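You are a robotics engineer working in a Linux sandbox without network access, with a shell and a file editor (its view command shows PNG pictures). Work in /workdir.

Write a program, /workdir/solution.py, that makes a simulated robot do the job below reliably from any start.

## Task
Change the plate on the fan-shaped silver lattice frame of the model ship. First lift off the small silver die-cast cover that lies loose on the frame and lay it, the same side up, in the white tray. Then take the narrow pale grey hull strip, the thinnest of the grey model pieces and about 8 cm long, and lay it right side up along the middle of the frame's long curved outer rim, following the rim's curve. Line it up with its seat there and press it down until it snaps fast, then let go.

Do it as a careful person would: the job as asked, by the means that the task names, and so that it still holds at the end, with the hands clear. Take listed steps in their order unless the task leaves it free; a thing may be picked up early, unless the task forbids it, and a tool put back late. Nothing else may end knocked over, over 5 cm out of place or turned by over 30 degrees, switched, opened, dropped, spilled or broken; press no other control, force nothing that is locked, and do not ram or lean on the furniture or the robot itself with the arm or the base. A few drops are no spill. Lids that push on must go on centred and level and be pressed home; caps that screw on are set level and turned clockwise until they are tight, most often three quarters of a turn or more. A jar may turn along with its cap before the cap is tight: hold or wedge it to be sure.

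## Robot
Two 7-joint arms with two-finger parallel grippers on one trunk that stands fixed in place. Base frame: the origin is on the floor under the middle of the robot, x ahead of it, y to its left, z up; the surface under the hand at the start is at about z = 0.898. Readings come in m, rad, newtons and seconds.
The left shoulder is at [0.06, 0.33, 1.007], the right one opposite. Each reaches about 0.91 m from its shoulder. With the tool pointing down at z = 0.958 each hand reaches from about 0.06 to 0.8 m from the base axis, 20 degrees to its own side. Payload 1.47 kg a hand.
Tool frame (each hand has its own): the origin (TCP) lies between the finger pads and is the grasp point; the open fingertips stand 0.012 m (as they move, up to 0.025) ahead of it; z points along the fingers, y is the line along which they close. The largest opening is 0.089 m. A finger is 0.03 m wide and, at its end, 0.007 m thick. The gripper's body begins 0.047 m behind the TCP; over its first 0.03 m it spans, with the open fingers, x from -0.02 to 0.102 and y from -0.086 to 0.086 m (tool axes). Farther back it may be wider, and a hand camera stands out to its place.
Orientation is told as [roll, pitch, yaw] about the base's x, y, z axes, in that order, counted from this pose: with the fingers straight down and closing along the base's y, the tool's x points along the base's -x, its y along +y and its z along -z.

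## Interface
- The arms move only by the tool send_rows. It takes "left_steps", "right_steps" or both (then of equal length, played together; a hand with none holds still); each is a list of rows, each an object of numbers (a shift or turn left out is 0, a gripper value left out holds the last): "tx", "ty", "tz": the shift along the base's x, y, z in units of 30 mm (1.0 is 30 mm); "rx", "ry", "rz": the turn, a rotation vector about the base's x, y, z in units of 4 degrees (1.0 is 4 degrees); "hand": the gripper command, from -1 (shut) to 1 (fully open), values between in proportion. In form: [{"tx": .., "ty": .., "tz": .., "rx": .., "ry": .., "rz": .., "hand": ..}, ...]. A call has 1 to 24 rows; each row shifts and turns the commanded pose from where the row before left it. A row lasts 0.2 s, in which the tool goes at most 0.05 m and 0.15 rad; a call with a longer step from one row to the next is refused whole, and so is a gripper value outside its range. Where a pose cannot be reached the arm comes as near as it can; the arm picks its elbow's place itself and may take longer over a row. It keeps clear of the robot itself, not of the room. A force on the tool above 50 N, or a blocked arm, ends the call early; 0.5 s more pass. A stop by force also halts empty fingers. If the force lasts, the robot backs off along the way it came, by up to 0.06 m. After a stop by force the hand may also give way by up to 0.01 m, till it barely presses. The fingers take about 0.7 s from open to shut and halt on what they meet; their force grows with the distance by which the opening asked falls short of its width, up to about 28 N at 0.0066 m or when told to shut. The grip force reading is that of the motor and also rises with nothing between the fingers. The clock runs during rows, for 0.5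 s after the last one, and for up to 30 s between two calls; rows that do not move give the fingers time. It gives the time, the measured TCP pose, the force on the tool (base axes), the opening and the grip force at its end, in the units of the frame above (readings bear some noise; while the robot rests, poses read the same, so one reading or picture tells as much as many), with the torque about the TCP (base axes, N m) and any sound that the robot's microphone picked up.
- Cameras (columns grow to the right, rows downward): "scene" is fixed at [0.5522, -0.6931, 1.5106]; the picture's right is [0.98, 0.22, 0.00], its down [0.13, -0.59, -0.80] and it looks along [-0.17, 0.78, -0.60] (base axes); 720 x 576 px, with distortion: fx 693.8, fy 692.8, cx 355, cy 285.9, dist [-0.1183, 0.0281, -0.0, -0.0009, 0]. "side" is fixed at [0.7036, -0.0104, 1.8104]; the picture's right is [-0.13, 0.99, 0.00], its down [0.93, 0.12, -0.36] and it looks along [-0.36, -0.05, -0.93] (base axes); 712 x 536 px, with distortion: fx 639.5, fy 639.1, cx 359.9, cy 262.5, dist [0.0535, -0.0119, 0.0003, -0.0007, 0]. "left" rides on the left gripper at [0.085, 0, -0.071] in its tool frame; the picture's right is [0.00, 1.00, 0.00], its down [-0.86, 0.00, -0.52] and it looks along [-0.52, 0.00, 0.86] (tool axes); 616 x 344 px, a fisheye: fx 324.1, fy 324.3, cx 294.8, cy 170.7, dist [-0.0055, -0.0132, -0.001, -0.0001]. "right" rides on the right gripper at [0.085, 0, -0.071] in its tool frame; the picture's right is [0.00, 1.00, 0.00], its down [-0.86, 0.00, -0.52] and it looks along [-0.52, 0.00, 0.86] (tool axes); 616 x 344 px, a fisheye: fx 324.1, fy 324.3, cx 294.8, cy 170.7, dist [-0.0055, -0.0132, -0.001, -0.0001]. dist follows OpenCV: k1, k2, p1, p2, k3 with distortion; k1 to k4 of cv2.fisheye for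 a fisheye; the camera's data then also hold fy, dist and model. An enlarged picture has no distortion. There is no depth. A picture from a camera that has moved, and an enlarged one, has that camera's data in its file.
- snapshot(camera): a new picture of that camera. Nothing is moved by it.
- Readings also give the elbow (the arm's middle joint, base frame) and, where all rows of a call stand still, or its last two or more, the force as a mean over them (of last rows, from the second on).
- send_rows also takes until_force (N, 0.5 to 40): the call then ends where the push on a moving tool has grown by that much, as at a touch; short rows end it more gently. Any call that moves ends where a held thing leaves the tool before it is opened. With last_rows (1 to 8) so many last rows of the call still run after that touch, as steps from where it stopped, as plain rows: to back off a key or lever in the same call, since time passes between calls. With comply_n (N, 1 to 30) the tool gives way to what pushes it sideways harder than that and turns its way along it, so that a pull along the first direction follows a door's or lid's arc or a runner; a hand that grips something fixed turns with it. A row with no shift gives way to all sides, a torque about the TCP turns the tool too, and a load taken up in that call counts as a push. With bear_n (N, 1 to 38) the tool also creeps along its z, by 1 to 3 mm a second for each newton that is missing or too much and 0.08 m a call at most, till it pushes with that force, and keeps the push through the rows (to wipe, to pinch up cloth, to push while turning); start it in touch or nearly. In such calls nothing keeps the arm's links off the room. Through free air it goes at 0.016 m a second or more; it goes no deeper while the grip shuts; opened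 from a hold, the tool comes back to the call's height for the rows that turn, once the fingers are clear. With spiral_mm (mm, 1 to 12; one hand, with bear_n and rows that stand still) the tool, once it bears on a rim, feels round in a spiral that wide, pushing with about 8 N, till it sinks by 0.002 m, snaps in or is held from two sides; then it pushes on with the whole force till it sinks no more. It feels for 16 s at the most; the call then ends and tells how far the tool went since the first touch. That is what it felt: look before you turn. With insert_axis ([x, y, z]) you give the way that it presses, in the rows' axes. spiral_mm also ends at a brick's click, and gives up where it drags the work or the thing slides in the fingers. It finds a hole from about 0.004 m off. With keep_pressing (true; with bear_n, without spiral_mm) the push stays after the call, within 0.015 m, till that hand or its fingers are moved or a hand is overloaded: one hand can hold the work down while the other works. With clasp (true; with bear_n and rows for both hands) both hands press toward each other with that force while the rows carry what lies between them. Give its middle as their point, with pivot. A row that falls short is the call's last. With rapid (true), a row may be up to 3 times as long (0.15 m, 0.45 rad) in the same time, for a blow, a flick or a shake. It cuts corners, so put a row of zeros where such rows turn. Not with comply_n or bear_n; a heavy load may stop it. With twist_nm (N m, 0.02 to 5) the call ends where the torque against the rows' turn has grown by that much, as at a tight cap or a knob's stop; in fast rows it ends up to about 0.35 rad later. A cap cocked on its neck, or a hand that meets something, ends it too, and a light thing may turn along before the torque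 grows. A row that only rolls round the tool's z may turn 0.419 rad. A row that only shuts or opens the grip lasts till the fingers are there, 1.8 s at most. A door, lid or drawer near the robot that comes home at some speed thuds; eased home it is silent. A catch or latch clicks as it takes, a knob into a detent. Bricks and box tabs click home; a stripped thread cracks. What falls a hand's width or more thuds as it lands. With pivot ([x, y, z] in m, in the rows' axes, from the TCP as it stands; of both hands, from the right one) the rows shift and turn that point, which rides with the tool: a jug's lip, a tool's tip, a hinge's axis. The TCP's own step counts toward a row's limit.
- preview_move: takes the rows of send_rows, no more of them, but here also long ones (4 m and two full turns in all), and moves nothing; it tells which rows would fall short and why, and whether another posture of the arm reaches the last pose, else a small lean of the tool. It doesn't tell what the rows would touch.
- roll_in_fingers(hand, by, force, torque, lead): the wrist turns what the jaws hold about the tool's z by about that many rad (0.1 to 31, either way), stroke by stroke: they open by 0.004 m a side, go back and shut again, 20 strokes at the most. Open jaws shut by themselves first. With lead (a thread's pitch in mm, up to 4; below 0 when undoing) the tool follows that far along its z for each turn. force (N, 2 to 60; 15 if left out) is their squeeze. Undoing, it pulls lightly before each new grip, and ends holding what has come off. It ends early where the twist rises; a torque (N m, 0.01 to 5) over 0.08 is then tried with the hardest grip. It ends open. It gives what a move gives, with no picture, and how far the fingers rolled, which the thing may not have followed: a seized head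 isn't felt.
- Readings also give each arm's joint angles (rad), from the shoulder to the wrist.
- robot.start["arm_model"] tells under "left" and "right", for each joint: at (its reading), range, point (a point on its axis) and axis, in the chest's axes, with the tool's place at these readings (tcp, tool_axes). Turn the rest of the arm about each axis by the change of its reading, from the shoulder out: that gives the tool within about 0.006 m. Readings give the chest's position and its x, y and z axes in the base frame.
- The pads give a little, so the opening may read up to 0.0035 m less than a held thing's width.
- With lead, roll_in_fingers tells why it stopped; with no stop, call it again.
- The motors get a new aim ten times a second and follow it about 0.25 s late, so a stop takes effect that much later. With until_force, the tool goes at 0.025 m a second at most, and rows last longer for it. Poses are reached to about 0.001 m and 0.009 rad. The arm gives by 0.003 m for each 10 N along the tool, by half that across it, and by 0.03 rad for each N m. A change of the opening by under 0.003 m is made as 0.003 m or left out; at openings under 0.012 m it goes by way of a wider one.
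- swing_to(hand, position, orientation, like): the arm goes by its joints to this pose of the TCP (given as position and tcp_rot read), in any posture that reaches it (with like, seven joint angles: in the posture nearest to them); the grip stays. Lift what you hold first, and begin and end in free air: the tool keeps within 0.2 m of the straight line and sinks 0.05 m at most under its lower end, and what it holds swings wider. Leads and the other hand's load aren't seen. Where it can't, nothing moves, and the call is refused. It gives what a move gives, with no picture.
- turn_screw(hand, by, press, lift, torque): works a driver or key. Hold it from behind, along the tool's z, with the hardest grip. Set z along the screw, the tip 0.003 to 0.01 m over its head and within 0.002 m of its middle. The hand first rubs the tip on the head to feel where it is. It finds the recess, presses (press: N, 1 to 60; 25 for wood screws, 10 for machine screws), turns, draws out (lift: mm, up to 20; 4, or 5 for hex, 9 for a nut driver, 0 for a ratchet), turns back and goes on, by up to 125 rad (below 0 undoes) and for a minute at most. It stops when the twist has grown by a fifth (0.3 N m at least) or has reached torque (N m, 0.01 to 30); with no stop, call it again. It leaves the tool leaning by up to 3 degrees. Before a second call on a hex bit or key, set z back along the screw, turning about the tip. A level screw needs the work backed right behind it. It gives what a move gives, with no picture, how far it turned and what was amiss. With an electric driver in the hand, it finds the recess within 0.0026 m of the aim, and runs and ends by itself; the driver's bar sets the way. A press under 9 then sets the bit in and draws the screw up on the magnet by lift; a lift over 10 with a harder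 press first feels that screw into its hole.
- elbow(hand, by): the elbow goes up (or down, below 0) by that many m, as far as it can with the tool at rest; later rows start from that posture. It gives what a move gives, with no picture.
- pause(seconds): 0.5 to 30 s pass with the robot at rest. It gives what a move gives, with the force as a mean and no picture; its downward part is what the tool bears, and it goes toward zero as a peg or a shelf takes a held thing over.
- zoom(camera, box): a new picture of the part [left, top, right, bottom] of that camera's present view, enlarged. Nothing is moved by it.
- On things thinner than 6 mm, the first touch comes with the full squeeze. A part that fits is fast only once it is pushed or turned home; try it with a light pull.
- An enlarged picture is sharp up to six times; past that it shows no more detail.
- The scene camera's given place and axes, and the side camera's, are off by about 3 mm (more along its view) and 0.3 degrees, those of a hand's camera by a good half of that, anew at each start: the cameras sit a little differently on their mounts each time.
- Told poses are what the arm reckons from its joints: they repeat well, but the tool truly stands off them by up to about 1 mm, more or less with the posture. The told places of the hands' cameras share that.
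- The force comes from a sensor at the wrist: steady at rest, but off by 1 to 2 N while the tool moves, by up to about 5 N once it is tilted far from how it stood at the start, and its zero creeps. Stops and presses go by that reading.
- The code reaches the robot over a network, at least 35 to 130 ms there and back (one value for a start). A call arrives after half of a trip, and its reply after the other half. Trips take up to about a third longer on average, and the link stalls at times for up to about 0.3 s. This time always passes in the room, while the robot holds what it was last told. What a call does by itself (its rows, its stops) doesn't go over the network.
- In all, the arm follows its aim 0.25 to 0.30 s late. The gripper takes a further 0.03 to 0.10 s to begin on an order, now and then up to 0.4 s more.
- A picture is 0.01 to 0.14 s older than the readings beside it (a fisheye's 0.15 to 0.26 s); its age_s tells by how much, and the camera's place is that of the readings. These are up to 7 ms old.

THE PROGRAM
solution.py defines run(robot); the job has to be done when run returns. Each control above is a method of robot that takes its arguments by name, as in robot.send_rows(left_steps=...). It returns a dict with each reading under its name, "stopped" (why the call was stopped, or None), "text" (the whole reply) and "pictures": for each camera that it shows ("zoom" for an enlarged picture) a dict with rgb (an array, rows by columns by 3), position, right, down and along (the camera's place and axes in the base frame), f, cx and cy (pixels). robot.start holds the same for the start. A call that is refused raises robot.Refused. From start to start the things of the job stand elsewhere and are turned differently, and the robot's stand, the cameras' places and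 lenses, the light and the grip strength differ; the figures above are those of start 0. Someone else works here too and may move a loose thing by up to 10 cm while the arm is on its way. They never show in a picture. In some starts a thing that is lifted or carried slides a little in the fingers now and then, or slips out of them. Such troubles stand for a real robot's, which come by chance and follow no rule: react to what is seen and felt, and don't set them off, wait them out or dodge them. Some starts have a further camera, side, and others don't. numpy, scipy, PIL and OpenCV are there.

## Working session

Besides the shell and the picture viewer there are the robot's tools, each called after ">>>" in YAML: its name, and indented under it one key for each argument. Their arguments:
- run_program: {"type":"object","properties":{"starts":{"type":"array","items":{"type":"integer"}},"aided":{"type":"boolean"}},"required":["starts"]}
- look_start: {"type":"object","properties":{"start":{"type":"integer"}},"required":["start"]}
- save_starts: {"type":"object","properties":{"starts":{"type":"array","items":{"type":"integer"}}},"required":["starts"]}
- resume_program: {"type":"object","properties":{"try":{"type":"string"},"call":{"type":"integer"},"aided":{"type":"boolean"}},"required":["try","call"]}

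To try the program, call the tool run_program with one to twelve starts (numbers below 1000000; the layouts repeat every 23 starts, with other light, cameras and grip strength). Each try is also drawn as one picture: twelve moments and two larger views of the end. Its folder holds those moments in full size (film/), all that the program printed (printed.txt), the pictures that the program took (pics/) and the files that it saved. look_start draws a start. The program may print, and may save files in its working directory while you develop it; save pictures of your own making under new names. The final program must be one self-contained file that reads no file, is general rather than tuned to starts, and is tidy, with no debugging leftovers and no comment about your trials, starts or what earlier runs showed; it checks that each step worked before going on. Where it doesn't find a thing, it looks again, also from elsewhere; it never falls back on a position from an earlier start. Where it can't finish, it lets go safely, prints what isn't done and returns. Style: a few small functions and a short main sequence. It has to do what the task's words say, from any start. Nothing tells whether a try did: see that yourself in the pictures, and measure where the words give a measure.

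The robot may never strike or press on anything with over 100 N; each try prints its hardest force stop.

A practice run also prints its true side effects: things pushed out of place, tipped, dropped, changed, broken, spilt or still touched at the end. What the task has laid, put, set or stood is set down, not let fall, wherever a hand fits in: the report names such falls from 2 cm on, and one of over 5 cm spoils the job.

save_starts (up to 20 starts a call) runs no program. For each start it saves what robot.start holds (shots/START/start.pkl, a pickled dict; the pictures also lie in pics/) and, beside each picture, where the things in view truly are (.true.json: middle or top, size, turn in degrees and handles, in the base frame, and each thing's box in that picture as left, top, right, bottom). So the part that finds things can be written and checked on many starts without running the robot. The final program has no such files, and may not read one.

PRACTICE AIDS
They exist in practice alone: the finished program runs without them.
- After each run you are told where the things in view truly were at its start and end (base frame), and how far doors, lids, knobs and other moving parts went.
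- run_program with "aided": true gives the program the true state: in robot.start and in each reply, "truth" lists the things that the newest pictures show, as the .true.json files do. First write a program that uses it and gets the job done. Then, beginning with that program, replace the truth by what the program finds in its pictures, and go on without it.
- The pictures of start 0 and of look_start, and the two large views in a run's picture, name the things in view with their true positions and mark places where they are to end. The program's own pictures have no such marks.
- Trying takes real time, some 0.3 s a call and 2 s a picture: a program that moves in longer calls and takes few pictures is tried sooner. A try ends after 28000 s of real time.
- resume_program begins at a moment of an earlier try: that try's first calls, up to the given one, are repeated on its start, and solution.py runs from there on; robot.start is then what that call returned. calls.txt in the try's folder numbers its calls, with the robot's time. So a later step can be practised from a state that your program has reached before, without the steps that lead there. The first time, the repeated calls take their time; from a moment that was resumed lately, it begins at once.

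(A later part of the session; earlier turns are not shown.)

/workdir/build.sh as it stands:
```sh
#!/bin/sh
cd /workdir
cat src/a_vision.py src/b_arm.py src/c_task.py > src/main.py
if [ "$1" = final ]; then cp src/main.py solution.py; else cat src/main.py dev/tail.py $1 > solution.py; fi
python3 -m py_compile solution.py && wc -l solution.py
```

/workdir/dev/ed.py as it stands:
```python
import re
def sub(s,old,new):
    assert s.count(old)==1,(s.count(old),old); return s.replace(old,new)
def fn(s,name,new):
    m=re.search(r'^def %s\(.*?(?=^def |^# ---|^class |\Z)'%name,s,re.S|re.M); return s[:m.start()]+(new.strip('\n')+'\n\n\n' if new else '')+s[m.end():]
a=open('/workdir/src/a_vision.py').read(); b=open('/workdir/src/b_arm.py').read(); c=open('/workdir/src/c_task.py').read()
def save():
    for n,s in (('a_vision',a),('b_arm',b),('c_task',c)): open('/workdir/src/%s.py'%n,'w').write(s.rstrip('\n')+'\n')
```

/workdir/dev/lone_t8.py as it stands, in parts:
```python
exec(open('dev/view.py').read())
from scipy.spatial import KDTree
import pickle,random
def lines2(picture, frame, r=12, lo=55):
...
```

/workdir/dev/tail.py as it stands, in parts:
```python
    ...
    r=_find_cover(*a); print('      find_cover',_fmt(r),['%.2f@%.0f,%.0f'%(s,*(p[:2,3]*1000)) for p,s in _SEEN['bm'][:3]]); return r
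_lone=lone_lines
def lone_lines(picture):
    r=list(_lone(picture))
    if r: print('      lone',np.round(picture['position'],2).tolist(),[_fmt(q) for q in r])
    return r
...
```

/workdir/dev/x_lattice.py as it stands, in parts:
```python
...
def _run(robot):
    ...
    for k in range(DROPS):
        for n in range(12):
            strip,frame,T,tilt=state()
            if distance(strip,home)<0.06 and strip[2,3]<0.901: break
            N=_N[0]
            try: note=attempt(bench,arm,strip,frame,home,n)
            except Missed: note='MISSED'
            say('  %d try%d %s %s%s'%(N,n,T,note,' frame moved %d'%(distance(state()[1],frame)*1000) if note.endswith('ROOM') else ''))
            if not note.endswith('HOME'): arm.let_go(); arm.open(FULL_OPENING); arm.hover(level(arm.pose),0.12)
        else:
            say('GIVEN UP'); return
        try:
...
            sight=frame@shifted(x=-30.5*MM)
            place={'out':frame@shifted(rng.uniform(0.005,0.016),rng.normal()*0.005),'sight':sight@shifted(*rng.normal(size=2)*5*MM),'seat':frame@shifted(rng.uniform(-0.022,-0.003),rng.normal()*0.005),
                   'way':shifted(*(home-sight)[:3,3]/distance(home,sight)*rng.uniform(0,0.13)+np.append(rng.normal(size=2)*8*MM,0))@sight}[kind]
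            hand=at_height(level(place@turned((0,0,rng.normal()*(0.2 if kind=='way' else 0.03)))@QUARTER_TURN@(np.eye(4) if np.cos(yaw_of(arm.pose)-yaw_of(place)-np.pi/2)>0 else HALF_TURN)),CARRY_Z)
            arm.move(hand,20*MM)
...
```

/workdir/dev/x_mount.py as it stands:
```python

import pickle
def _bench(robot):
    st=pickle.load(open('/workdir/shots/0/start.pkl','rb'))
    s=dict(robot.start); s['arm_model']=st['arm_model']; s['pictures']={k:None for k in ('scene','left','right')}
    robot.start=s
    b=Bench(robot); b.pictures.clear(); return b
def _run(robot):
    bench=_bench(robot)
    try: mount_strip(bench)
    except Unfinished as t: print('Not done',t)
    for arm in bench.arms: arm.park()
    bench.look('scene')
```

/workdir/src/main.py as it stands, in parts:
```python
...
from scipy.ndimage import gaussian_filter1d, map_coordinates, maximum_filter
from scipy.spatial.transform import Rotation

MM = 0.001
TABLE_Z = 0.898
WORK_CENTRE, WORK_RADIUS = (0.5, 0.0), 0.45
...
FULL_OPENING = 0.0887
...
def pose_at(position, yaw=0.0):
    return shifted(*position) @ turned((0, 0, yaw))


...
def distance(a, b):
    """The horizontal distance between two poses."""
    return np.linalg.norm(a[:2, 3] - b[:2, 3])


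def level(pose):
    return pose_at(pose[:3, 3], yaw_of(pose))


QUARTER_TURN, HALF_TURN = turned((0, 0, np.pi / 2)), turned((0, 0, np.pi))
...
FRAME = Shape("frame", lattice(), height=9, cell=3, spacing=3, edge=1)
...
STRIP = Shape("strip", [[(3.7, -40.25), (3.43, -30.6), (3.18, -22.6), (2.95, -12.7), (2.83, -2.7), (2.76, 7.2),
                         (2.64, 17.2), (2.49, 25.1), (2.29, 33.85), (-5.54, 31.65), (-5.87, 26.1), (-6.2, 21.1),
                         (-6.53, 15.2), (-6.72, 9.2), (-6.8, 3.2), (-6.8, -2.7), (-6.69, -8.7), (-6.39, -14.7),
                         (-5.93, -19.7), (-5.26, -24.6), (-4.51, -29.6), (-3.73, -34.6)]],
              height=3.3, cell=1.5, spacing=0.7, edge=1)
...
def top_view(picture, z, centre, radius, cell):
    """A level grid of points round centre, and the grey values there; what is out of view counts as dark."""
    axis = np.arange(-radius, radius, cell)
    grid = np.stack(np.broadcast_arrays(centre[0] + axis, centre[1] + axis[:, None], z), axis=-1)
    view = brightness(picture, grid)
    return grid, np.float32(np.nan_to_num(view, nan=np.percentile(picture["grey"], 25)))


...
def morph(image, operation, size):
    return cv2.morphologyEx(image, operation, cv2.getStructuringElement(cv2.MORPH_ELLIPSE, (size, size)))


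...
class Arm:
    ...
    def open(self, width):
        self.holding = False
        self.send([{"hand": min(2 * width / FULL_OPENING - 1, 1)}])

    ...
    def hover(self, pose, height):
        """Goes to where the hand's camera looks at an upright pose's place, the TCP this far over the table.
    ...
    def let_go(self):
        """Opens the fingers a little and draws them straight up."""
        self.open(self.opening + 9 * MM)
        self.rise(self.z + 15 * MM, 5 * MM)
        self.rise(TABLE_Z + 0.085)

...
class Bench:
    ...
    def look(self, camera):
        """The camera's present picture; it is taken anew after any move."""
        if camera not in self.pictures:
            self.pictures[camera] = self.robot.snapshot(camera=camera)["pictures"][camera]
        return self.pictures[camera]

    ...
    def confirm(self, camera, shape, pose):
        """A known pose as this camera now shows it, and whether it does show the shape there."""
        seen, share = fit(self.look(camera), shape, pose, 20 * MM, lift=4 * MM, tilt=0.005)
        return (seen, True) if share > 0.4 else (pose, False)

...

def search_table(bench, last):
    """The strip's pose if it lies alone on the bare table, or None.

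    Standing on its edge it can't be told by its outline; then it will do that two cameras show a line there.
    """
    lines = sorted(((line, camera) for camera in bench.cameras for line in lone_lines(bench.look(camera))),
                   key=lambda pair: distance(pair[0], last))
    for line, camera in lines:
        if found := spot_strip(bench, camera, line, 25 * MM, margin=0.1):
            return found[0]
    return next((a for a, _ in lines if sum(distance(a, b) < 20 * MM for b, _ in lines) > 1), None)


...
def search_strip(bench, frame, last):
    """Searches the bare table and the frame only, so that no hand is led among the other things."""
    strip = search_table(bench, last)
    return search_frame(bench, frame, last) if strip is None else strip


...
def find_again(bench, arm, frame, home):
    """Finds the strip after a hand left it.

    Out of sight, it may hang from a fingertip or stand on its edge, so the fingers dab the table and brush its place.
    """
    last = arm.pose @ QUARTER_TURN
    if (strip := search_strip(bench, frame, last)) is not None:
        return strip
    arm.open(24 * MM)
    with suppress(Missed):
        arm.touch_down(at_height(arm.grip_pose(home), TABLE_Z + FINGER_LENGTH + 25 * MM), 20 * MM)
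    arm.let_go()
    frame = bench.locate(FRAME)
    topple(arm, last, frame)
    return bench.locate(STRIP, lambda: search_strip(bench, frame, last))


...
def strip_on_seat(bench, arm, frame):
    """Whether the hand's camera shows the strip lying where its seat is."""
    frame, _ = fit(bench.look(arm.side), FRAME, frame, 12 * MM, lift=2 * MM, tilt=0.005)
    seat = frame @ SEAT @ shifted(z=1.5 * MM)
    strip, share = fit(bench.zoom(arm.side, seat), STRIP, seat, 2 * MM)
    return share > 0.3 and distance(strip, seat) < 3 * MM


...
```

View /workdir/m0.png

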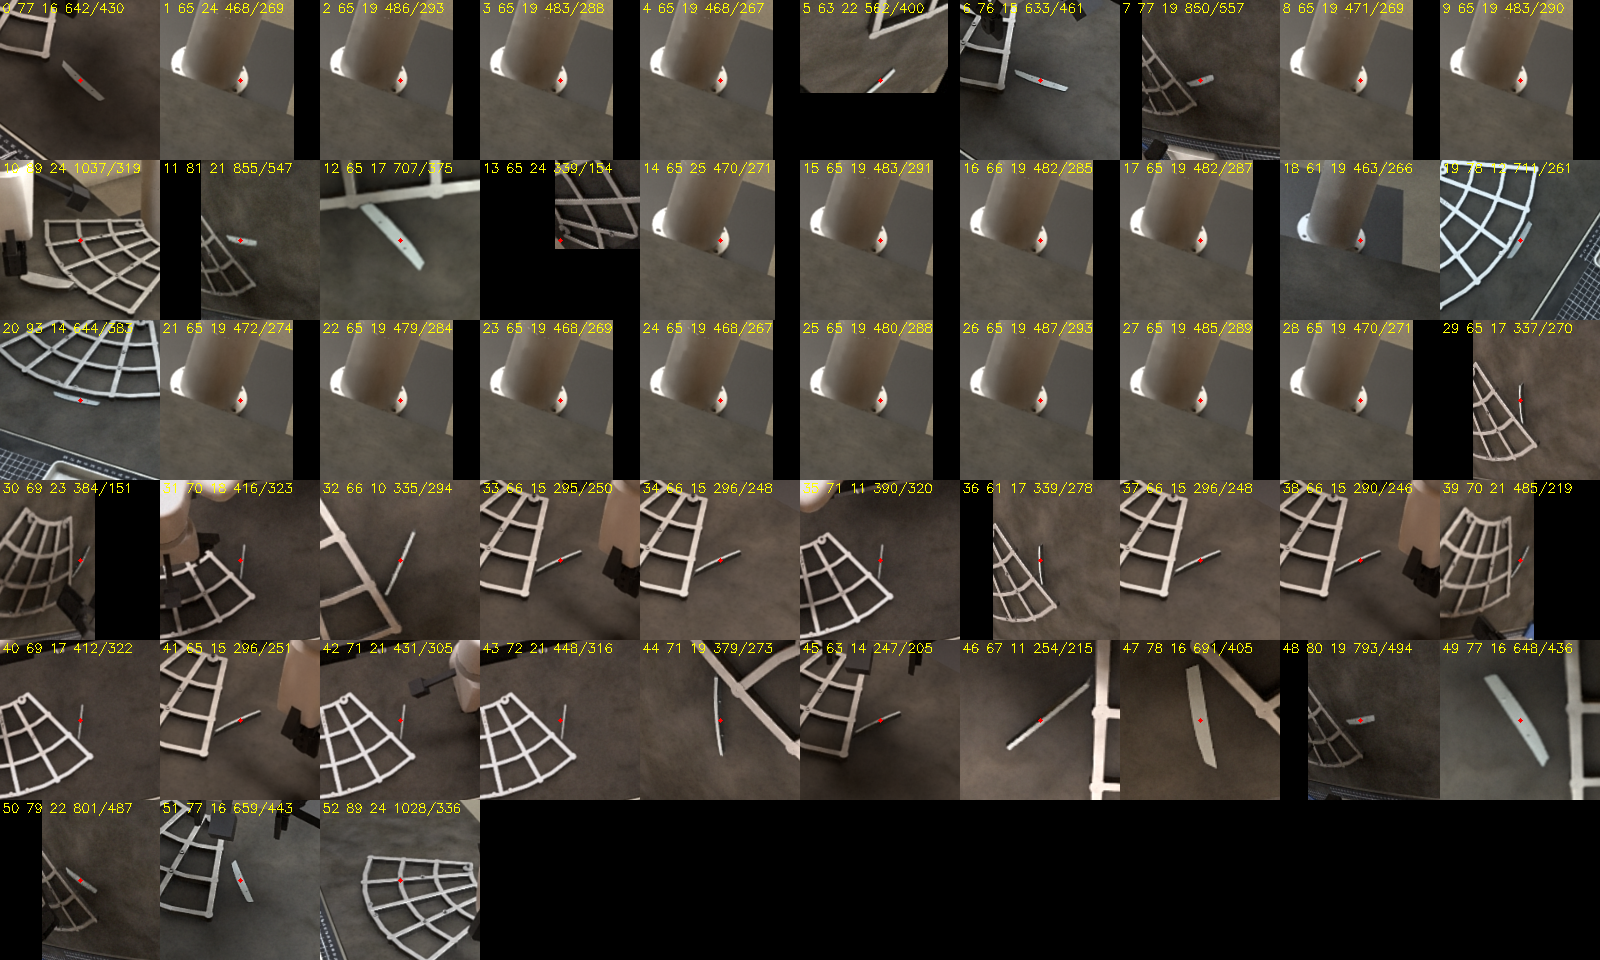

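```bash
cd /workdir && cat > /tmp/e.py <<'E'
exec(open('dev/ed.py').read())
a=sub(a,"from scipy.spatial.transform import Rotation","from scipy.spatial import KDTree\nfrom scipy.spatial.transform import Rotation")
a=fn(a,'lone_lines','''
def lone_lines(picture, frame):
    """Yields the poses of thin bright things of the strip's length with only bare table, or the frame, round them."""
    grid, view = top_view(picture, TABLE_Z + STRIP.height, WORK_CENTRE, WORK_RADIUS, MM)
    view = np.log(cv2.GaussianBlur(view, (0, 0), 1) + 10)
    edges, ridges = morph(view, cv2.MORPH_GRADIENT, 5) > 0.25, morph(view, cv2.MORPH_TOPHAT, 17) > 0.4
    edges[edges] = KDTree(FRAME.points).query((grid[edges] - frame[:3, 3]) @ frame[:3, :3])[0] > 12 * MM
    count, patches = cv2.connectedComponents(morph(np.uint8(edges), cv2.MORPH_DILATE, 15))
    for patch in (edges & (patches == number) for number in range(1, count)):
        (x, y), size, degrees = cv2.minAreaRect(np.float32(grid[patch][:, :2]))
        if 55 * MM < max(size) < 95 * MM and min(size) < 25 * MM and (patch & ridges).sum() > 130:
            yield pose_at((x, y, TABLE_Z + STRIP.height), np.radians(degrees + 90 * np.argmin(size)))
''')
c=sub(c,'def search_table(bench, last):','def search_table(bench, frame, last):')
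c=sub(c,'''    lines = sorted(((line, camera) for camera in bench.cameras for line in lone_lines(bench.look(camera))),
                   key=lambda pair: distance(pair[0], last))
    for line, camera in lines:
''','''    lines = [(line, camera) for camera in bench.cameras
             for line in lone_lines(bench.look(camera), bench.confirm(camera, FRAME, frame)[0])]
    lines.sort(key=lambda pair: distance(pair[0], last))
    for line, camera in lines:
''')
c=sub(c,'strip = search_table(bench, last)','strip = search_table(bench, frame, last)')
c=sub(c,'''    last = arm.pose @ QUARTER_TURN
    if (strip''','''    last = level(arm.pose) @ QUARTER_TURN
    arm.open(FULL_OPENING)
    arm.hover(level(arm.pose), 0.12)
    if (strip''')
c=sub(c,'''            arm.let_go()
            arm.open(FULL_OPENING)
            arm.hover(level(arm.pose), 0.12)
''','''            arm.let_go()
''')
c=sub(c,'distance(strip, seat) < 3 * MM','distance(strip, seat) < 4.5 * MM')
save()
E
python3 /tmp/e.py && sed -i 's/^def lone_lines(picture):/def lone_lines(picture,frame):/; s/r=list(_lone(picture))/r=list(_lone(picture,frame))/' dev/tail.py && ./build.sh && cat dev/withhome.sh && cat dev/x_lattice.py | head -80
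```

```text
976 solution.py
#!/bin/sh
# withhome.sh homeX homeY armIndex   (resume right after a loss)
cd /workdir; ./build.sh "dev/x_mount.py $4"
sed -i "s/    strip = home = bench.locate(STRIP, lambda: search_strip(bench, frame, frame))/    home, arm = pose_at(($1, $2, 0.9), 0), bench.arms[$3]; arm.let_go(); arm.open(FULL_OPENING); arm.hover(level(arm.pose), 0.12)/" solution.py; grep -c "home, arm = pose_at" solution.py

# ======================================================== experiment: pick off the lattice
import zlib
def truth(bench, arm):
    bench.look(arm.side)
    return _SEEN['narrow hull strip']
def attempt(bench, arm, strip, frame, home, n):
    note=''
    try:
        strip, shape, beside = inspect_strip(bench, arm, strip, frame)
        under=supports(strip,beside); free=free_spots(strip,beside)
        note='slope %.0f under %s %s %d'%(np.degrees(strip[2,1]),'%d..%d' % (min(under) * 1000, max(under) * 1000) if under else '-','free' if free else 'c',grip_spot(strip,beside,TRIED)*1000)
        TRIED.append(grip_spot(strip,beside,TRIED))
        if not free and (not under or len(TRIED)%3==0):
            make_room(arm,strip,beside,TRIED[-1]); return note+' ROOM'
        arm.taken_at=None
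        try: pick_strip(arm,strip,beside,TRIED[-1])
        finally:
            if arm.taken_at is not None: note+=' z%.1f op%.1f'%((arm.taken_at[2,3]-TABLE_Z-FINGER_LENGTH)*1000,arm.opening*1000)
        note+=' up'; TRIED.clear()
        arm.set_down(arm.grip_pose(home))
    except Missed: return note+' MISSED'
    return note+' HOME'
def _run(robot):
    bench=Bench(robot); rng=np.random.default_rng(zlib.crc32(robot.start['pictures']['scene']['rgb'].tobytes())+SEED)
    move_cover(bench)
    frame = bench.locate(FRAME); home=bench.locate(STRIP, lambda: search_strip(bench, frame, frame))
    arm=bench.nearer_arm(frame,home); arm.hover(arm.grip_pose(home),0.12); out=open('res.txt','w'); t0=arm.reply['clock']
    def state():
        c,yaw,tilt=truth(bench,arm); fc,fy,_=_SEEN['metal ship frame']
        f=pose_at((*fc[:2],TABLE_Z+FRAME.height),np.radians(fy+90))@shifted(x=0.0905)
        r=(np.array(c)-f[:3,3])@f[:3,:3]
        return pose_at(c,np.radians(yaw+90)),f,'(%d,%d,%d|%d,%d)'%(r[0]*1000,r[1]*1000,c[2]*1000-898,yaw,tilt),tilt
    def say(s): print('##',s); out.write(s+'\n'); out.flush()
    for k in range(DROPS):
        for n in range(12):
            strip,frame,T,tilt=state()
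            if distance(strip,home)<0.06 and strip[2,3]<0.901: break
            N=_N[0]
            try: note=attempt(bench,arm,strip,frame,home,n)
            except Missed: note='MISSED'
            say('  %d try%d %s %s%s'%(N,n,T,note,' frame moved %d'%(distance(state()[1],frame)*1000) if note.endswith('ROOM') else ''))
            if not note.endswith('HOME'): arm.let_go(); arm.open(FULL_OPENING); arm.hover(level(arm.pose),0.12)
        else:
            say('GIVEN UP'); return
        try:
            strip,shape,beside=inspect_strip(bench,arm,strip,frame); pick_strip(arm,strip,beside,0.0); TRIED.clear(); arm.rise(CARRY_Z,4*MM)
            kind=rng.choice(['sight','seat','way','out'],p=[0.1,0.6,0.3,0.0])
            sight=frame@shifted(x=-30.5*MM)
            place={'out':frame@shifted(rng.uniform(0.005,0.016),rng.normal()*0.005),'sight':sight@shifted(*rng.normal(size=2)*5*MM),'seat':frame@shifted(rng.uniform(-0.022,-0.003),rng.normal()*0.005),
                   'way':shifted(*(home-sight)[:3,3]/distance(home,sight)*rng.uniform(0,0.13)+np.append(rng.normal(size=2)*8*MM,0))@sight}[kind]
            hand=at_height(level(place@turned((0,0,rng.normal()*(0.2 if kind=='way' else 0.03)))@QUARTER_TURN@(np.eye(4) if np.cos(yaw_of(arm.pose)-yaw_of(place)-np.pi/2)>0 else HALF_TURN)),CARRY_Z)
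            arm.move(hand,20*MM)
            arm.move(shifted(z=4*MM)@hand@shifted(z=-FINGER_LENGTH)@turned((rng.choice([-0.5,0,0,0,0.5]),0,0))@shifted(z=FINGER_LENGTH))
            arm.open(30*MM)
        except Missed: kind='slip'
        arm.let_go(); arm.open(FULL_OPENING); arm.hover(level(arm.pose),0.12)
        say('drop %d %s'%(k,kind))
SEED,DROPS,TRIED=4,8,[]
```

```bash
cd /workdir && grep -n "left the tool" runs/094_start79/calls.txt | cut -c1-200; sed -n 74,80p runs/094_start79/calls.txt | cut -c1-160; cat dev/x_mount.py; sh dev/withhome.sh 0.401 0.2 0
```

```text
74 111.2 s send_rows
75 112.2 s send_rows
76 113.8 s send_rows
77 117.4 s send_rows
78 118.4 s send_rows
79 119.8 s send_rows
80 120.7 s send_rows

import pickle
def _bench(robot):
    st=pickle.load(open('/workdir/shots/0/start.pkl','rb'))
    s=dict(robot.start); s['arm_model']=st['arm_model']; s['pictures']={k:None for k in ('scene','left','right')}
    robot.start=s
    b=Bench(robot); b.pictures.clear(); return b
def _run(robot):
    bench=_bench(robot)
    try: mount_strip(bench)
    except Unfinished as t: print('Not done',t)
    for arm in bench.arms: arm.park()
    bench.look('scene')
989 solution.py
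1
```

>>> resume_program:
  try: "094_start79"
  call: 77
  aided: true

```text
start 79: the program ran to its end; ended at 605 s after 393 calls; force stops 0; side effects: none; picture: runs/095_start79/film.png
truly, at the start (base frame, m): die-cast hull cover middle [0.458, -0.051, 0.912], turned -90.0 degrees; parts tray top [0.67, 0.0, 0.903], turned -90.0 degrees; metal ship frame middle [0.427, -0.05, 0.903], turned -90.0 degrees; narrow hull strip middle [0.399, 0.198, 0.899], turned -90.0 degrees; strip of black tape middle [0.599, -0.161, 0.9], turned -90.0 degrees; nipper handle middle [0.661, -0.177, 0.904], turned to -0.0 degrees (shut 0.0, open 16.0); tweezers middle [0.646, 0.13, 0.905], turned -21.0 degrees; parts tray middle [0.67, 0.0, 0.91], turned -90.0 degrees; tweezers leg middle [0.641, 0.138, 0.905], turned to -0.0 degrees (shut 0.0, open 5.0); computer mouse middle [0.661, -0.287, 0.918], turned -78.0 degrees; phone middle [0.645, 0.293, 0.906], turned -96.0 degrees; sprue nippers middle [0.707, -0.18, 0.904], turned -106.0 degrees; cable clip middle [0.607, 0.405, 0.906], turned -62.0 degrees; remote number 7 key middle [0.707, 0.231, 0.917], slid to -0.0 (shut 0.0, open 0.001); remote number 6 key middle [0.711, 0.207, 0.917], slid to -0.0 (shut 0.0, open 0.001); measuring cup middle [0.714, 0.16, 0.916], turned -90.0 degrees
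truly, at the end (base frame, m): die-cast hull cover middle [0.672, 0.003, 0.909], turned 89.0 degrees; parts tray top [0.67, 0.0, 0.903], turned -90.0 degrees; metal ship frame middle [0.44, -0.053, 0.903], turned -93.0 degrees; model holder stand middle [0.61, -0.442, 0.93], turned -90.0 degrees; pipette middle [0.593, 0.508, 0.905], turned 8.0 degrees; bridge deck middle [0.398, 0.713, 0.907], turned -90.0 degrees; black pigment tub middle [0.584, -0.589, 0.922], turned -90.0 degrees; cable clip middle [0.607, 0.405, 0.906], turned -62.0 degrees; white charging plug middle [0.577, 0.569, 0.9], turned 180.0 degrees; work light key middle [0.623, 0.543, 0.936], slid to -0.0 (shut 0.0, open 0.001); mixing cup middle [0.631, 0.49, 0.92], turned -50.0 degrees; hand drill grip middle [0.647, -0.441, 0.914], turned -86.0 degrees; pocket work light middle [0.643, 0.538, 0.915], turned -90.0 degrees; lamp remote key middle [0.663, 0.443, 0.922], slid to -0.0 (shut 0.0, open 0.001); work light dimmer key middle [0.667, 0.543, 0.936], slid to -0.0 (shut 0.0, open 0.001); pink sanding stick middle [0.651, -0.385, 0.902], turned -28.0 degrees
truly, parts that move: nipper handle turns from 0 (shut) to 16 (open) degrees: -0 at the start, -0 to -0 on the way, -0 at the end; tweezers leg turns from 0 (shut) to 5 (open) degrees: -0 at the start, -0 to -0 on the way, -0 at the end; remote number 7 key slides from 0 (shut) to 1 (open) mm: -0 at the start, -0 to -0 on the way, -0 at the end; remote number 6 key slides from 0 (shut) to 1 (open) mm: -0 at the start, -0 to -0 on the way, -0 at the end; remote number 5 key slides from 0 (shut) to 1 (open) mm: -0 at the start, -0 to -0 on the way, -0 at the end; lamp remote key slides from 0 (shut) to 1 (open) mm: -0 at the start, -0 to -0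 on the way, -0 at the end; work light key slides from 0 (shut) to 1 (open) mm: -0 at the start, -0 to -0 on the way, -0 at the end; remote number 4 key slides from 0 (shut) to 1 (open) mm: -0 at the start, -0 to -0 on the way, -0 at the end
slips 6 short 0
```

```bash
cd /workdir; python3 dev/rounds.py 095_start79; grep -v "find\|snapshot" runs/095_start79/log.txt | head -40 | cut -c1-170; grep -n "TRUE metal" runs/095_start79/log.txt
```

```text
095_start79 
45 L (410,84,1|-19,0) z-0 op9.6 LOST 5s 
66 L (416,180,1|-62,0) z-0 op9.6 LOST 4s 
87 L (436,158,1|-54,0) z-0 op9.6 LOST 6s 
108 L (468,-5,8|-66,162) z11 op8.9 14s 
163 L (399,171,1|-91,178) z-0 op9.2 LOST 5s 
184 L (399,151,1|-49,0) z-0 op9.6 LOST 5s 
205 L (455,29,8|-85,32) z9 op10.3 EMPTY 3s 
225 L (462,31,8|-91,32) z9 op6.5 EMPTY 3s 
295 L (484,24,7|-125,11) z9 op8.4 LOST 5s 
316 L (478,54,10|-125,14) z9 op8.9 13s 
366 L (399,173,1|-89,0) z-0 op9.6 12s snap 
end (526,-59,11|-93,0)
      TRUE die-cast hull cover ([0.672, 0.003, 0.909], 89.0, 0)
      TRUE parts tray ([0.67, 0.0], -90.0)
      TRUE metal ship frame ([0.427, -0.05, 0.903], -90.0, 0)
      TRUE narrow hull strip ([0.413, 0.089, 0.902], -20.0, 90)
  4 120.1 L send<open n=1  p=[412.5, 77.3, 940.8] rot=[-0.1, -0.1, -150.3] F=[-0.3, 0.2, 0.2] op=15.1 g=0  
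  5 121.5 L send<follow n=4  p=[412.5, 77.5, 956.2] rot=[-0.1, -0.1, -150.3] F=[-0.6, 0.3, 0.2] op=15.1 g=0  
  6 122.4 L send<follow n=1  p=[412.1, 77.9, 983.3] rot=[-0.1, -0.1, -150.3] F=[-0.2, -0.1, 0.3] op=15.1 g=0  
  7 123.8 L send<open n=1  p=[412.3, 77.7, 983.4] rot=[-0.1, -0.1, -150.3] F=[-0.6, 0.0, 0.1] op=88.8 g=0  
  8 124.6 L send<follow n=1  p=[412.4, 77.9, 1017.9] rot=[0.0, 0.0, -150.3] F=[-0.3, 0.0, 0.6] op=88.8 g=0  
  9 125.4 L send<open n=1  p=[412.5, 77.5, 1017.5] rot=[-0.1, -0.1, -150.3] F=[-0.4, 0.0, 0.0] op=88.8 g=0  
 10 126.2 L send<follow n=1  p=[412.5, 77.5, 1017.5] rot=[-0.1, -0.1, -150.3] F=[-0.4, 0.1, 0.3] op=88.8 g=0  
      fit frame (512.8 -53.2 904.7 | 0.00 0.00 0.06) -> (529.0 -49.1 903.6 | 0.08 -0.20 0.52) 0.90
      lone [0.88, 0.43, 1.59] ['(417.5 90.3 901.3 | 0.00 0.00 65.73)']
      fit frame (512.8 -53.2 904.7 | 0.00 0.00 0.06) -> (518.0 -47.3 907.5 | -0.11 -0.02 0.12) 0.84
      lone [0.49, 0.12, 1.09] ['(407.4 92.8 901.3 | 0.00 0.00 69.78)']
      fit frame (512.8 -53.2 904.7 | 0.00 0.00 0.06) -> (512.9 -53.0 904.6 | 0.01 0.01 0.09) 0.93
 14 zoom {'camera': 'scene', 'box': [335, 355, 431, 404]}
 15 130.4 L send<open n=1  p=[412.5, 77.1, 1018.2] rot=[0.2, 0.0, -150.3] F=[-0.4, 0.2, 0.0] op=24.4 g=0  
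 16 132.4 L send<follow n=7  p=[423.8, 93.4, 955.3] rot=[-0.3, 0.0, 156.1] F=[-0.3, 0.2, 0.2] op=24.4 g=0  
 18 zoom {'camera': 'left', 'box': [168, 123, 428, 253]}
 19 133.8 L send<follow n=1  p=[424.1, 93.4, 968.3] rot=[-0.3, 0.0, 156.2] F=[-0.3, -0.1, 0.0] op=24.4 g=0  
 20 134.6 L send<follow n=1  p=[423.7, 93.3, 1007.8] rot=[0.4, 0.2, 156.2] F=[-0.4, -0.1, 0.2] op=24.4 g=0  
 22 zoom {'camera': 'left', 'box': [193, 89, 397, 191]}
 23 136.1 L send<open n=1  p=[423.2, 93.2, 1008.2] rot=[0.4, 0.2, 156.2] F=[-0.1, 0.0, 0.1] op=0.0 g=23  
 24 138.3 L send<follow n=8  p=[433.1, 113.6, 952.4] rot=[-0.1, 0.1, 155.7] F=[-0.2, 0.2, 0.1] op=0.0 g=23  
 25 139.6 L send<follow n=3  p=[432.9, 112.9, 929.3] rot=[-0.3, -0.2, 156.2] F=[-0.2, 0.1, 0.1] op=0.0 g=22  
 26 141.0 L send<follow n=4  p=[421.2, 87.2, 928.6] rot=[0.3, 0.1, 156.2] F=[-0.2, 0.2, -0.3] op=0.0 g=23  
      TRUE narrow hull strip ([0.41, 0.084, 0.899], -19.0, 0)
 27 143.0 L send<follow n=7  p=[421.2, 88.0, 984.1] rot=[0.4, 0.1, 156.2] F=[-0.3, 0.1, 0.2] op=0.0 g=23  
 28 144.0 L send<open n=1  p=[421.3, 87.9, 984.1] rot=[-0.3, -0.1, 156.2] F=[-0.3, 0.1, 0.0] op=10.0 g=0  
 29 145.4 L send<follow n=4  p=[421.4, 88.0, 998.9] rot=[-0.3, -0.1, 156.2] F=[-0.7, 0.1, 0.0] op=10.0 g=0  
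 30 146.8 L send<open n=1  p=[421.3, 88.1, 998.7] rot=[-0.3, -0.1, 156.2] F=[-0.6, 0.1, 0.1] op=88.8 g=0  
 31 147.7 L send<follow n=1  p=[421.0, 88.3, 1018.0] rot=[0.4, 0.2, 156.2] F=[-0.6, 0.1, -0.1] op=88.8 g=0  
      fit frame (512.8 -53.2 904.8 | 0.00 0.00 0.07) -> (529.0 -49.1 903.7 | 0.07 -0.22 0.53) 0.89
      fit frame (512.8 -53.2 904.8 | 0.00 0.00 0.07) -> (519.2 -48.0 907.3 | -0.08 0.01 0.16) 0.91
      lone [0.5, 0.06, 1.09] ['(406.4 86.8 901.3 | 0.00 0.00 72.53)']
      fit frame (512.8 -53.2 904.8 | 0.00 0.00 0.07) -> (512.9 -53.0 904.6 | 0.01 0.02 0.06) 0.94
      lone [0.24, -0.45, 1.24] ['(398.3 78.5 901.3 | 0.00 0.00 73.44)']
 35 zoom {'camera': 'left', 'box': [212, 104, 401, 198]}
 36 151.4 L send<open n=1  p=[421.3, 88.4, 1018.3] rot=[0.4, 0.1, 156.2] F=[-0.4, 0.2, 0.2] op=23.6 g=0  
3:      TRUE metal ship frame ([0.427, -0.05, 0.903], -90.0, 0)
425:      TRUE metal ship frame ([0.43, -0.049, 0.903], -91.0, 0)
471:      TRUE metal ship frame ([0.432, -0.049, 0.903], -92.0, 0)
615:      TRUE metal ship frame ([0.44, -0.053, 0.903], -93.0, 0)
```

```bash
cd /workdir && awk '/^108 /{f=1} /^163 /{f=0} f' runs/095_start79/log.txt | grep -v "UPT\|snapshot\|find frame" | cut -c1-150 | head -90
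```

```text
108 240.5 L send<open n=1  p=[456.7, 20.6, 934.4] rot=[-0.2, 0.2, 115.3] F=[-0.8, -1.8, 2.5] op=8.9 g=20  
109 242.1 L send<follow n=5  p=[456.9, 21.5, 952.3] rot=[-0.2, 0.1, 115.3] F=[-0.2, -0.3, 0.1] op=8.9 g=21  
      TRUE narrow hull strip ([0.468, -0.004, 0.924], -66.0, 162)
110 244.7 L send<follow n=10  p=[400.6, 199.3, 952.9] rot=[0.0, -0.1, 90.0] F=[0.0, -0.4, 0.0] op=8.4 g=20  
      TRUE narrow hull strip ([0.4, 0.171, 0.925], -91.0, 164)
111 250.1 L send<touch_down n=24 {'until_force': 2.5} p=[400.7, 199.3, 929.1] rot=[0.0, -0.1, 90.1] F=[-0.1, 0.4, 1.6] op=8.4 g=20  
      TRUE narrow hull strip ([0.4, 0.171, 0.903], -92.0, 170)
112 252.4 L send<touch_down n=16 {'until_force': 2.5} p=[400.8, 199.6, 923.5] rot=[0.0, -0.1, 90.1] F=[-0.4, 0.1, 2.0] op=6.7 g=15 STOP the force on t
      TRUE narrow hull strip ([0.399, 0.171, 0.899], -91.0, 179)
113 253.6 L send<touch_down n=11 {'until_force': 2.5} p=[400.6, 199.7, 923.5] rot=[0.0, -0.2, 90.1] F=[-0.5, 0.3, 1.0] op=6.7 g=15 STOP the force on t
114 254.6 L send<open n=1  p=[400.6, 199.7, 923.4] rot=[0.1, -0.2, 90.1] F=[-0.2, -0.2, 0.3] op=16.1 g=0  
      TRUE narrow hull strip ([0.399, 0.171, 0.899], -91.0, 178)
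115 256.0 L send<follow n=4  p=[400.5, 199.8, 938.5] rot=[0.0, -0.2, 90.1] F=[-0.1, 0.1, 0.1] op=16.1 g=0  
116 257.0 L send<follow n=2  p=[400.5, 199.4, 983.3] rot=[0.0, -0.1, 90.1] F=[-0.3, -0.4, 0.4] op=16.1 g=0  
117 258.4 L send<open n=1  p=[400.5, 199.4, 983.1] rot=[0.0, -0.2, 90.1] F=[0.0, -0.2, 0.1] op=88.8 g=0  
118 259.4 L send<follow n=1  p=[401.2, 200.2, 1018.8] rot=[0.0, 0.2, 89.6] F=[0.3, -0.7, 0.2] op=88.8 g=0  
      fit frame (512.7 -53.2 904.8 | 0.00 0.00 0.12) -> (529.5 -49.0 903.7 | 0.08 -0.23 0.42) 0.94
      fit frame (512.7 -53.2 904.8 | 0.00 0.00 0.12) -> (512.7 -53.2 904.8 | 0.00 0.00 0.12) 0.00
      fit frame (512.7 -53.2 904.8 | 0.00 0.00 0.12) -> (513.3 -52.9 904.6 | 0.01 0.01 -0.03) 0.93
      find strip (409.8 169.9 900.5 | -0.00 0.05 177.44) 0.89 0.45
      findg strip (410.2 170.2 900.9 | 0.01 0.04 177.35) 0.89 0.45
      find strip (399.2 169.4 902.2 | -0.00 0.00 177.22) 0.77 0.00
      findg strip (399.2 169.4 902.7 | -0.01 0.00 177.10) 0.79 0.15
      find strip (429.5 61.9 901.1 | 0.01 -0.01 -61.28) 0.70 0.60
      findg strip (381.6 96.9 901.6 | -0.00 0.00 169.29) 0.44 0.23
122 zoom {'camera': 'right', 'box': [553, 146, 616, 177]}
      findZ strip (400.0 48.8 901.5 | -8.98 6.62 108.75) 0.54 0.51
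      findZg strip (389.5 40.0 901.5 | 8.02 -10.69 -70.63) 0.37 0.32
123 zoom {'camera': 'scene', 'box': [300, 371, 398, 420]}
      findZ strip (502.3 65.1 901.1 | 1.32 -22.97 23.58) 0.52 0.47
      findZg strip (440.2 61.6 900.3 | -3.65 -31.94 122.00) 0.45 0.42
124 zoom {'camera': 'right', 'box': [554, 123, 616, 154]}
      findZ strip (385.2 37.0 901.3 | 6.46 -6.16 -68.28) 0.50 0.48
      findZg strip (396.8 44.6 901.2 | 5.71 -11.29 -67.65) 0.38 0.38
125 zoom {'camera': 'right', 'box': [550, 176, 610, 206]}
      findZ strip (492.8 67.0 901.3 | 3.78 9.43 29.88) 0.51 0.49
      findZg strip (459.6 13.7 901.6 | -8.62 10.06 92.81) 0.36 0.34
126 zoom {'camera': 'scene', 'box': [299, 371, 398, 420]}
      findZ strip (437.2 56.6 900.4 | -5.56 25.94 -63.45) 0.54 0.51
      findZg strip (438.8 60.8 900.3 | -6.38 -31.26 123.67) 0.46 0.43
127 zoom {'camera': 'right', 'box': [557, 171, 616, 201]}
      findZ strip (492.8 67.2 901.3 | 3.46 9.40 29.38) 0.50 0.50
      findZg strip (490.7 63.7 901.5 | -5.86 -9.03 -147.81) 0.31 0.23
      find strip (456.4 -168.7 901.1 | 0.00 -0.03 59.43) 0.62 0.60
      findg strip (490.2 -49.4 900.8 | -0.00 -0.03 88.92) 0.62 0.57
      findg strip (399.0 162.8 901.6 | -0.00 -0.00 176.95) 0.41 0.38
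      find strip (490.5 69.1 901.1 | 0.01 0.02 21.59) 0.73 0.58
      findg strip (570.3 -135.8 901.1 | -0.00 0.01 -1.76) 0.57 0.53
128 zoom {'camera': 'scene', 'box': [219, 336, 312, 383]}
      findZ strip (485.3 -49.1 901.1 | 4.84 -14.97 85.01) 0.52 0.52
      findZg strip (490.1 -49.1 901.1 | 3.15 -16.56 86.57) 0.55 0.52
129 zoom {'camera': 'scene', 'box': [244, 269, 329, 311]}
      findZ strip (392.5 -86.0 902.7 | 12.26 -10.84 60.89) 0.49 0.47
      findZg strip (376.9 -125.6 901.3 | -0.75 11.32 -121.38) 0.49 0.48
130 zoom {'camera': 'right', 'box': [550, 176, 610, 206]}
      findZ strip (461.8 11.2 901.3 | 4.87 -5.54 -81.95) 0.50 0.50
      findZg strip (488.0 71.0 901.0 | 2.25 -9.09 -159.00) 0.33 0.31
131 zoom {'camera': 'scene', 'box': [252, 283, 339, 326]}
      findZ strip (399.9 -52.0 901.3 | -4.26 11.53 -94.32) 0.51 0.50
      findZg strip (414.4 -52.0 901.1 | -3.02 16.24 -93.34) 0.55 0.50
132 zoom {'camera': 'scene', 'box': [181, 283, 267, 326]}
      findZ strip (501.2 -167.1 900.3 | -3.61 25.88 152.88) 0.57 0.57
      findZg strip (467.1 -110.1 901.2 | -1.44 12.06 -107.07) 0.49 0.44
133 zoom {'camera': 'scene', 'box': [266, 298, 355, 342]}
      findZ strip (419.0 -49.3 901.2 | 6.95 -13.97 82.99) 0.50 0.48
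      findZg strip (417.9 -49.4 901.1 | 4.13 -15.77 85.57) 0.56 0.48
134 274.5 L send<open n=1  p=[400.5, 199.6, 1017.6] rot=[0.1, 0.3, 89.6] F=[0.0, -0.2, 0.3] op=23.6 g=0  
135 275.9 L send<follow n=4  p=[401.6, 200.5, 948.4] rot=[-0.1, -0.1, 90.1] F=[-0.4, -0.2, 0.4] op=23.6 g=0  
136 281.3 L send<touch_down n=24 {'until_force': 2.5} p=[401.3, 199.9, 924.4] rot=[-0.2, -0.1, 90.1] F=[-0.1, -0.2, 0.4] op=23.6 g=0  
137 282.7 L send<touch_down n=12 {'until_force': 2.5} p=[401.9, 200.0, 922.9] rot=[-0.2, 0.0, 90.1] F=[-0.1, 0.0, 1.2] op=23.6 g=0 STOP the force on t
138 283.9 L send<touch_down n=10 {'until_force': 2.5} p=[401.8, 200.0, 922.9] rot=[-0.1, -0.1, 90.1] F=[0.0, -0.4, 0.5] op=23.6 g=0 STOP the force on 
139 284.9 L send<open n=1  p=[401.8, 200.0, 922.9] rot=[-0.2, -0.1, 90.1] F=[-0.2, -0.2, 0.4] op=32.9 g=0  
140 286.3 L send<follow n=4  p=[401.4, 200.1, 938.4] rot=[-0.2, 0.0, 90.1] F=[-0.3, -0.1, 0.1] op=32.9 g=0  
141 287.3 L send<follow n=2  p=[401.3, 200.2, 982.4] rot=[-0.2, 0.0, 90.1] F=[-0.4, -0.3, 0.1] op=32.9 g=0  
145 291.1 L send<open n=1  p=[401.3, 200.2, 982.4] rot=[-0.2, -0.1, 90.1] F=[-0.4, -0.1, 0.4] op=0.0 g=22  
146 292.7 L send<follow n=5  p=[378.1, 199.2, 953.3] rot=[-0.2, 0.0, 90.1] F=[-0.4, -0.1, 0.2] op=0.0 g=23  
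147 294.1 L send<follow n=4  p=[378.6, 198.9, 928.7] rot=[0.3, 0.2, 90.1] F=[-0.5, 0.0, 0.3] op=0.0 g=23  
148 295.6 L send<follow n=4  p=[407.3, 199.5, 928.6] rot=[0.0, -0.1, 90.1] F=[-0.1, -0.1, 0.4] op=0.0 g=23  
149 297.6 L send<follow n=7  p=[406.3, 199.6, 983.4] rot=[-0.1, -0.1, 90.0] F=[-0.2, 0.0, 0.2] op=0.0 g=23  
      fit frame (513.2 -53.2 904.7 | 0.00 0.00 -0.05) -> (529.5 -49.0 903.7 | 0.08 -0.23 0.42) 0.94
      lone [0.88, 0.43, 1.59] ['(412.3 171.5 901.3 | 0.00 0.00 178.64)']
      fit frame (513.2 -53.2 904.7 | 0.00 0.00 -0.05) -> (513.2 -53.2 904.7 | 0.00 0.00 -0.05) 0.00
      fit frame (513.2 -53.2 904.7 | 0.00 0.00 -0.05) -> (513.3 -52.9 904.6 | 0.00 0.02 -0.03) 0.93
153 zoom {'camera': 'scene', 'box': [388, 385, 487, 435]}
      findZ strip (410.7 171.6 901.1 | 0.83 7.81 178.44) 0.72 0.28
154 301.2 L send<open n=1  p=[406.3, 199.4, 983.4] rot=[-0.1, -0.1, 90.3] F=[-0.3, -0.1, 0.3] op=24.0 g=0  
155 302.0 L send<follow n=1  p=[409.8, 175.3, 956.2] rot=[0.5, 0.0, 88.7] F=[0.3, -0.5, 0.8] op=24.0 g=0  
157 zoom {'camera': 'left', 'box': [164, 118, 424, 248]}
      findZ strip (398.8 170.0 899.4 | -0.74 2.43 177.02) 0.67 0.00
      fit frame (513.2 -53.0 904.7 | 0.00 0.00 -0.04) -> (513.6 -53.7 904.7 | 0.00 0.00 -0.67) 0.00
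```

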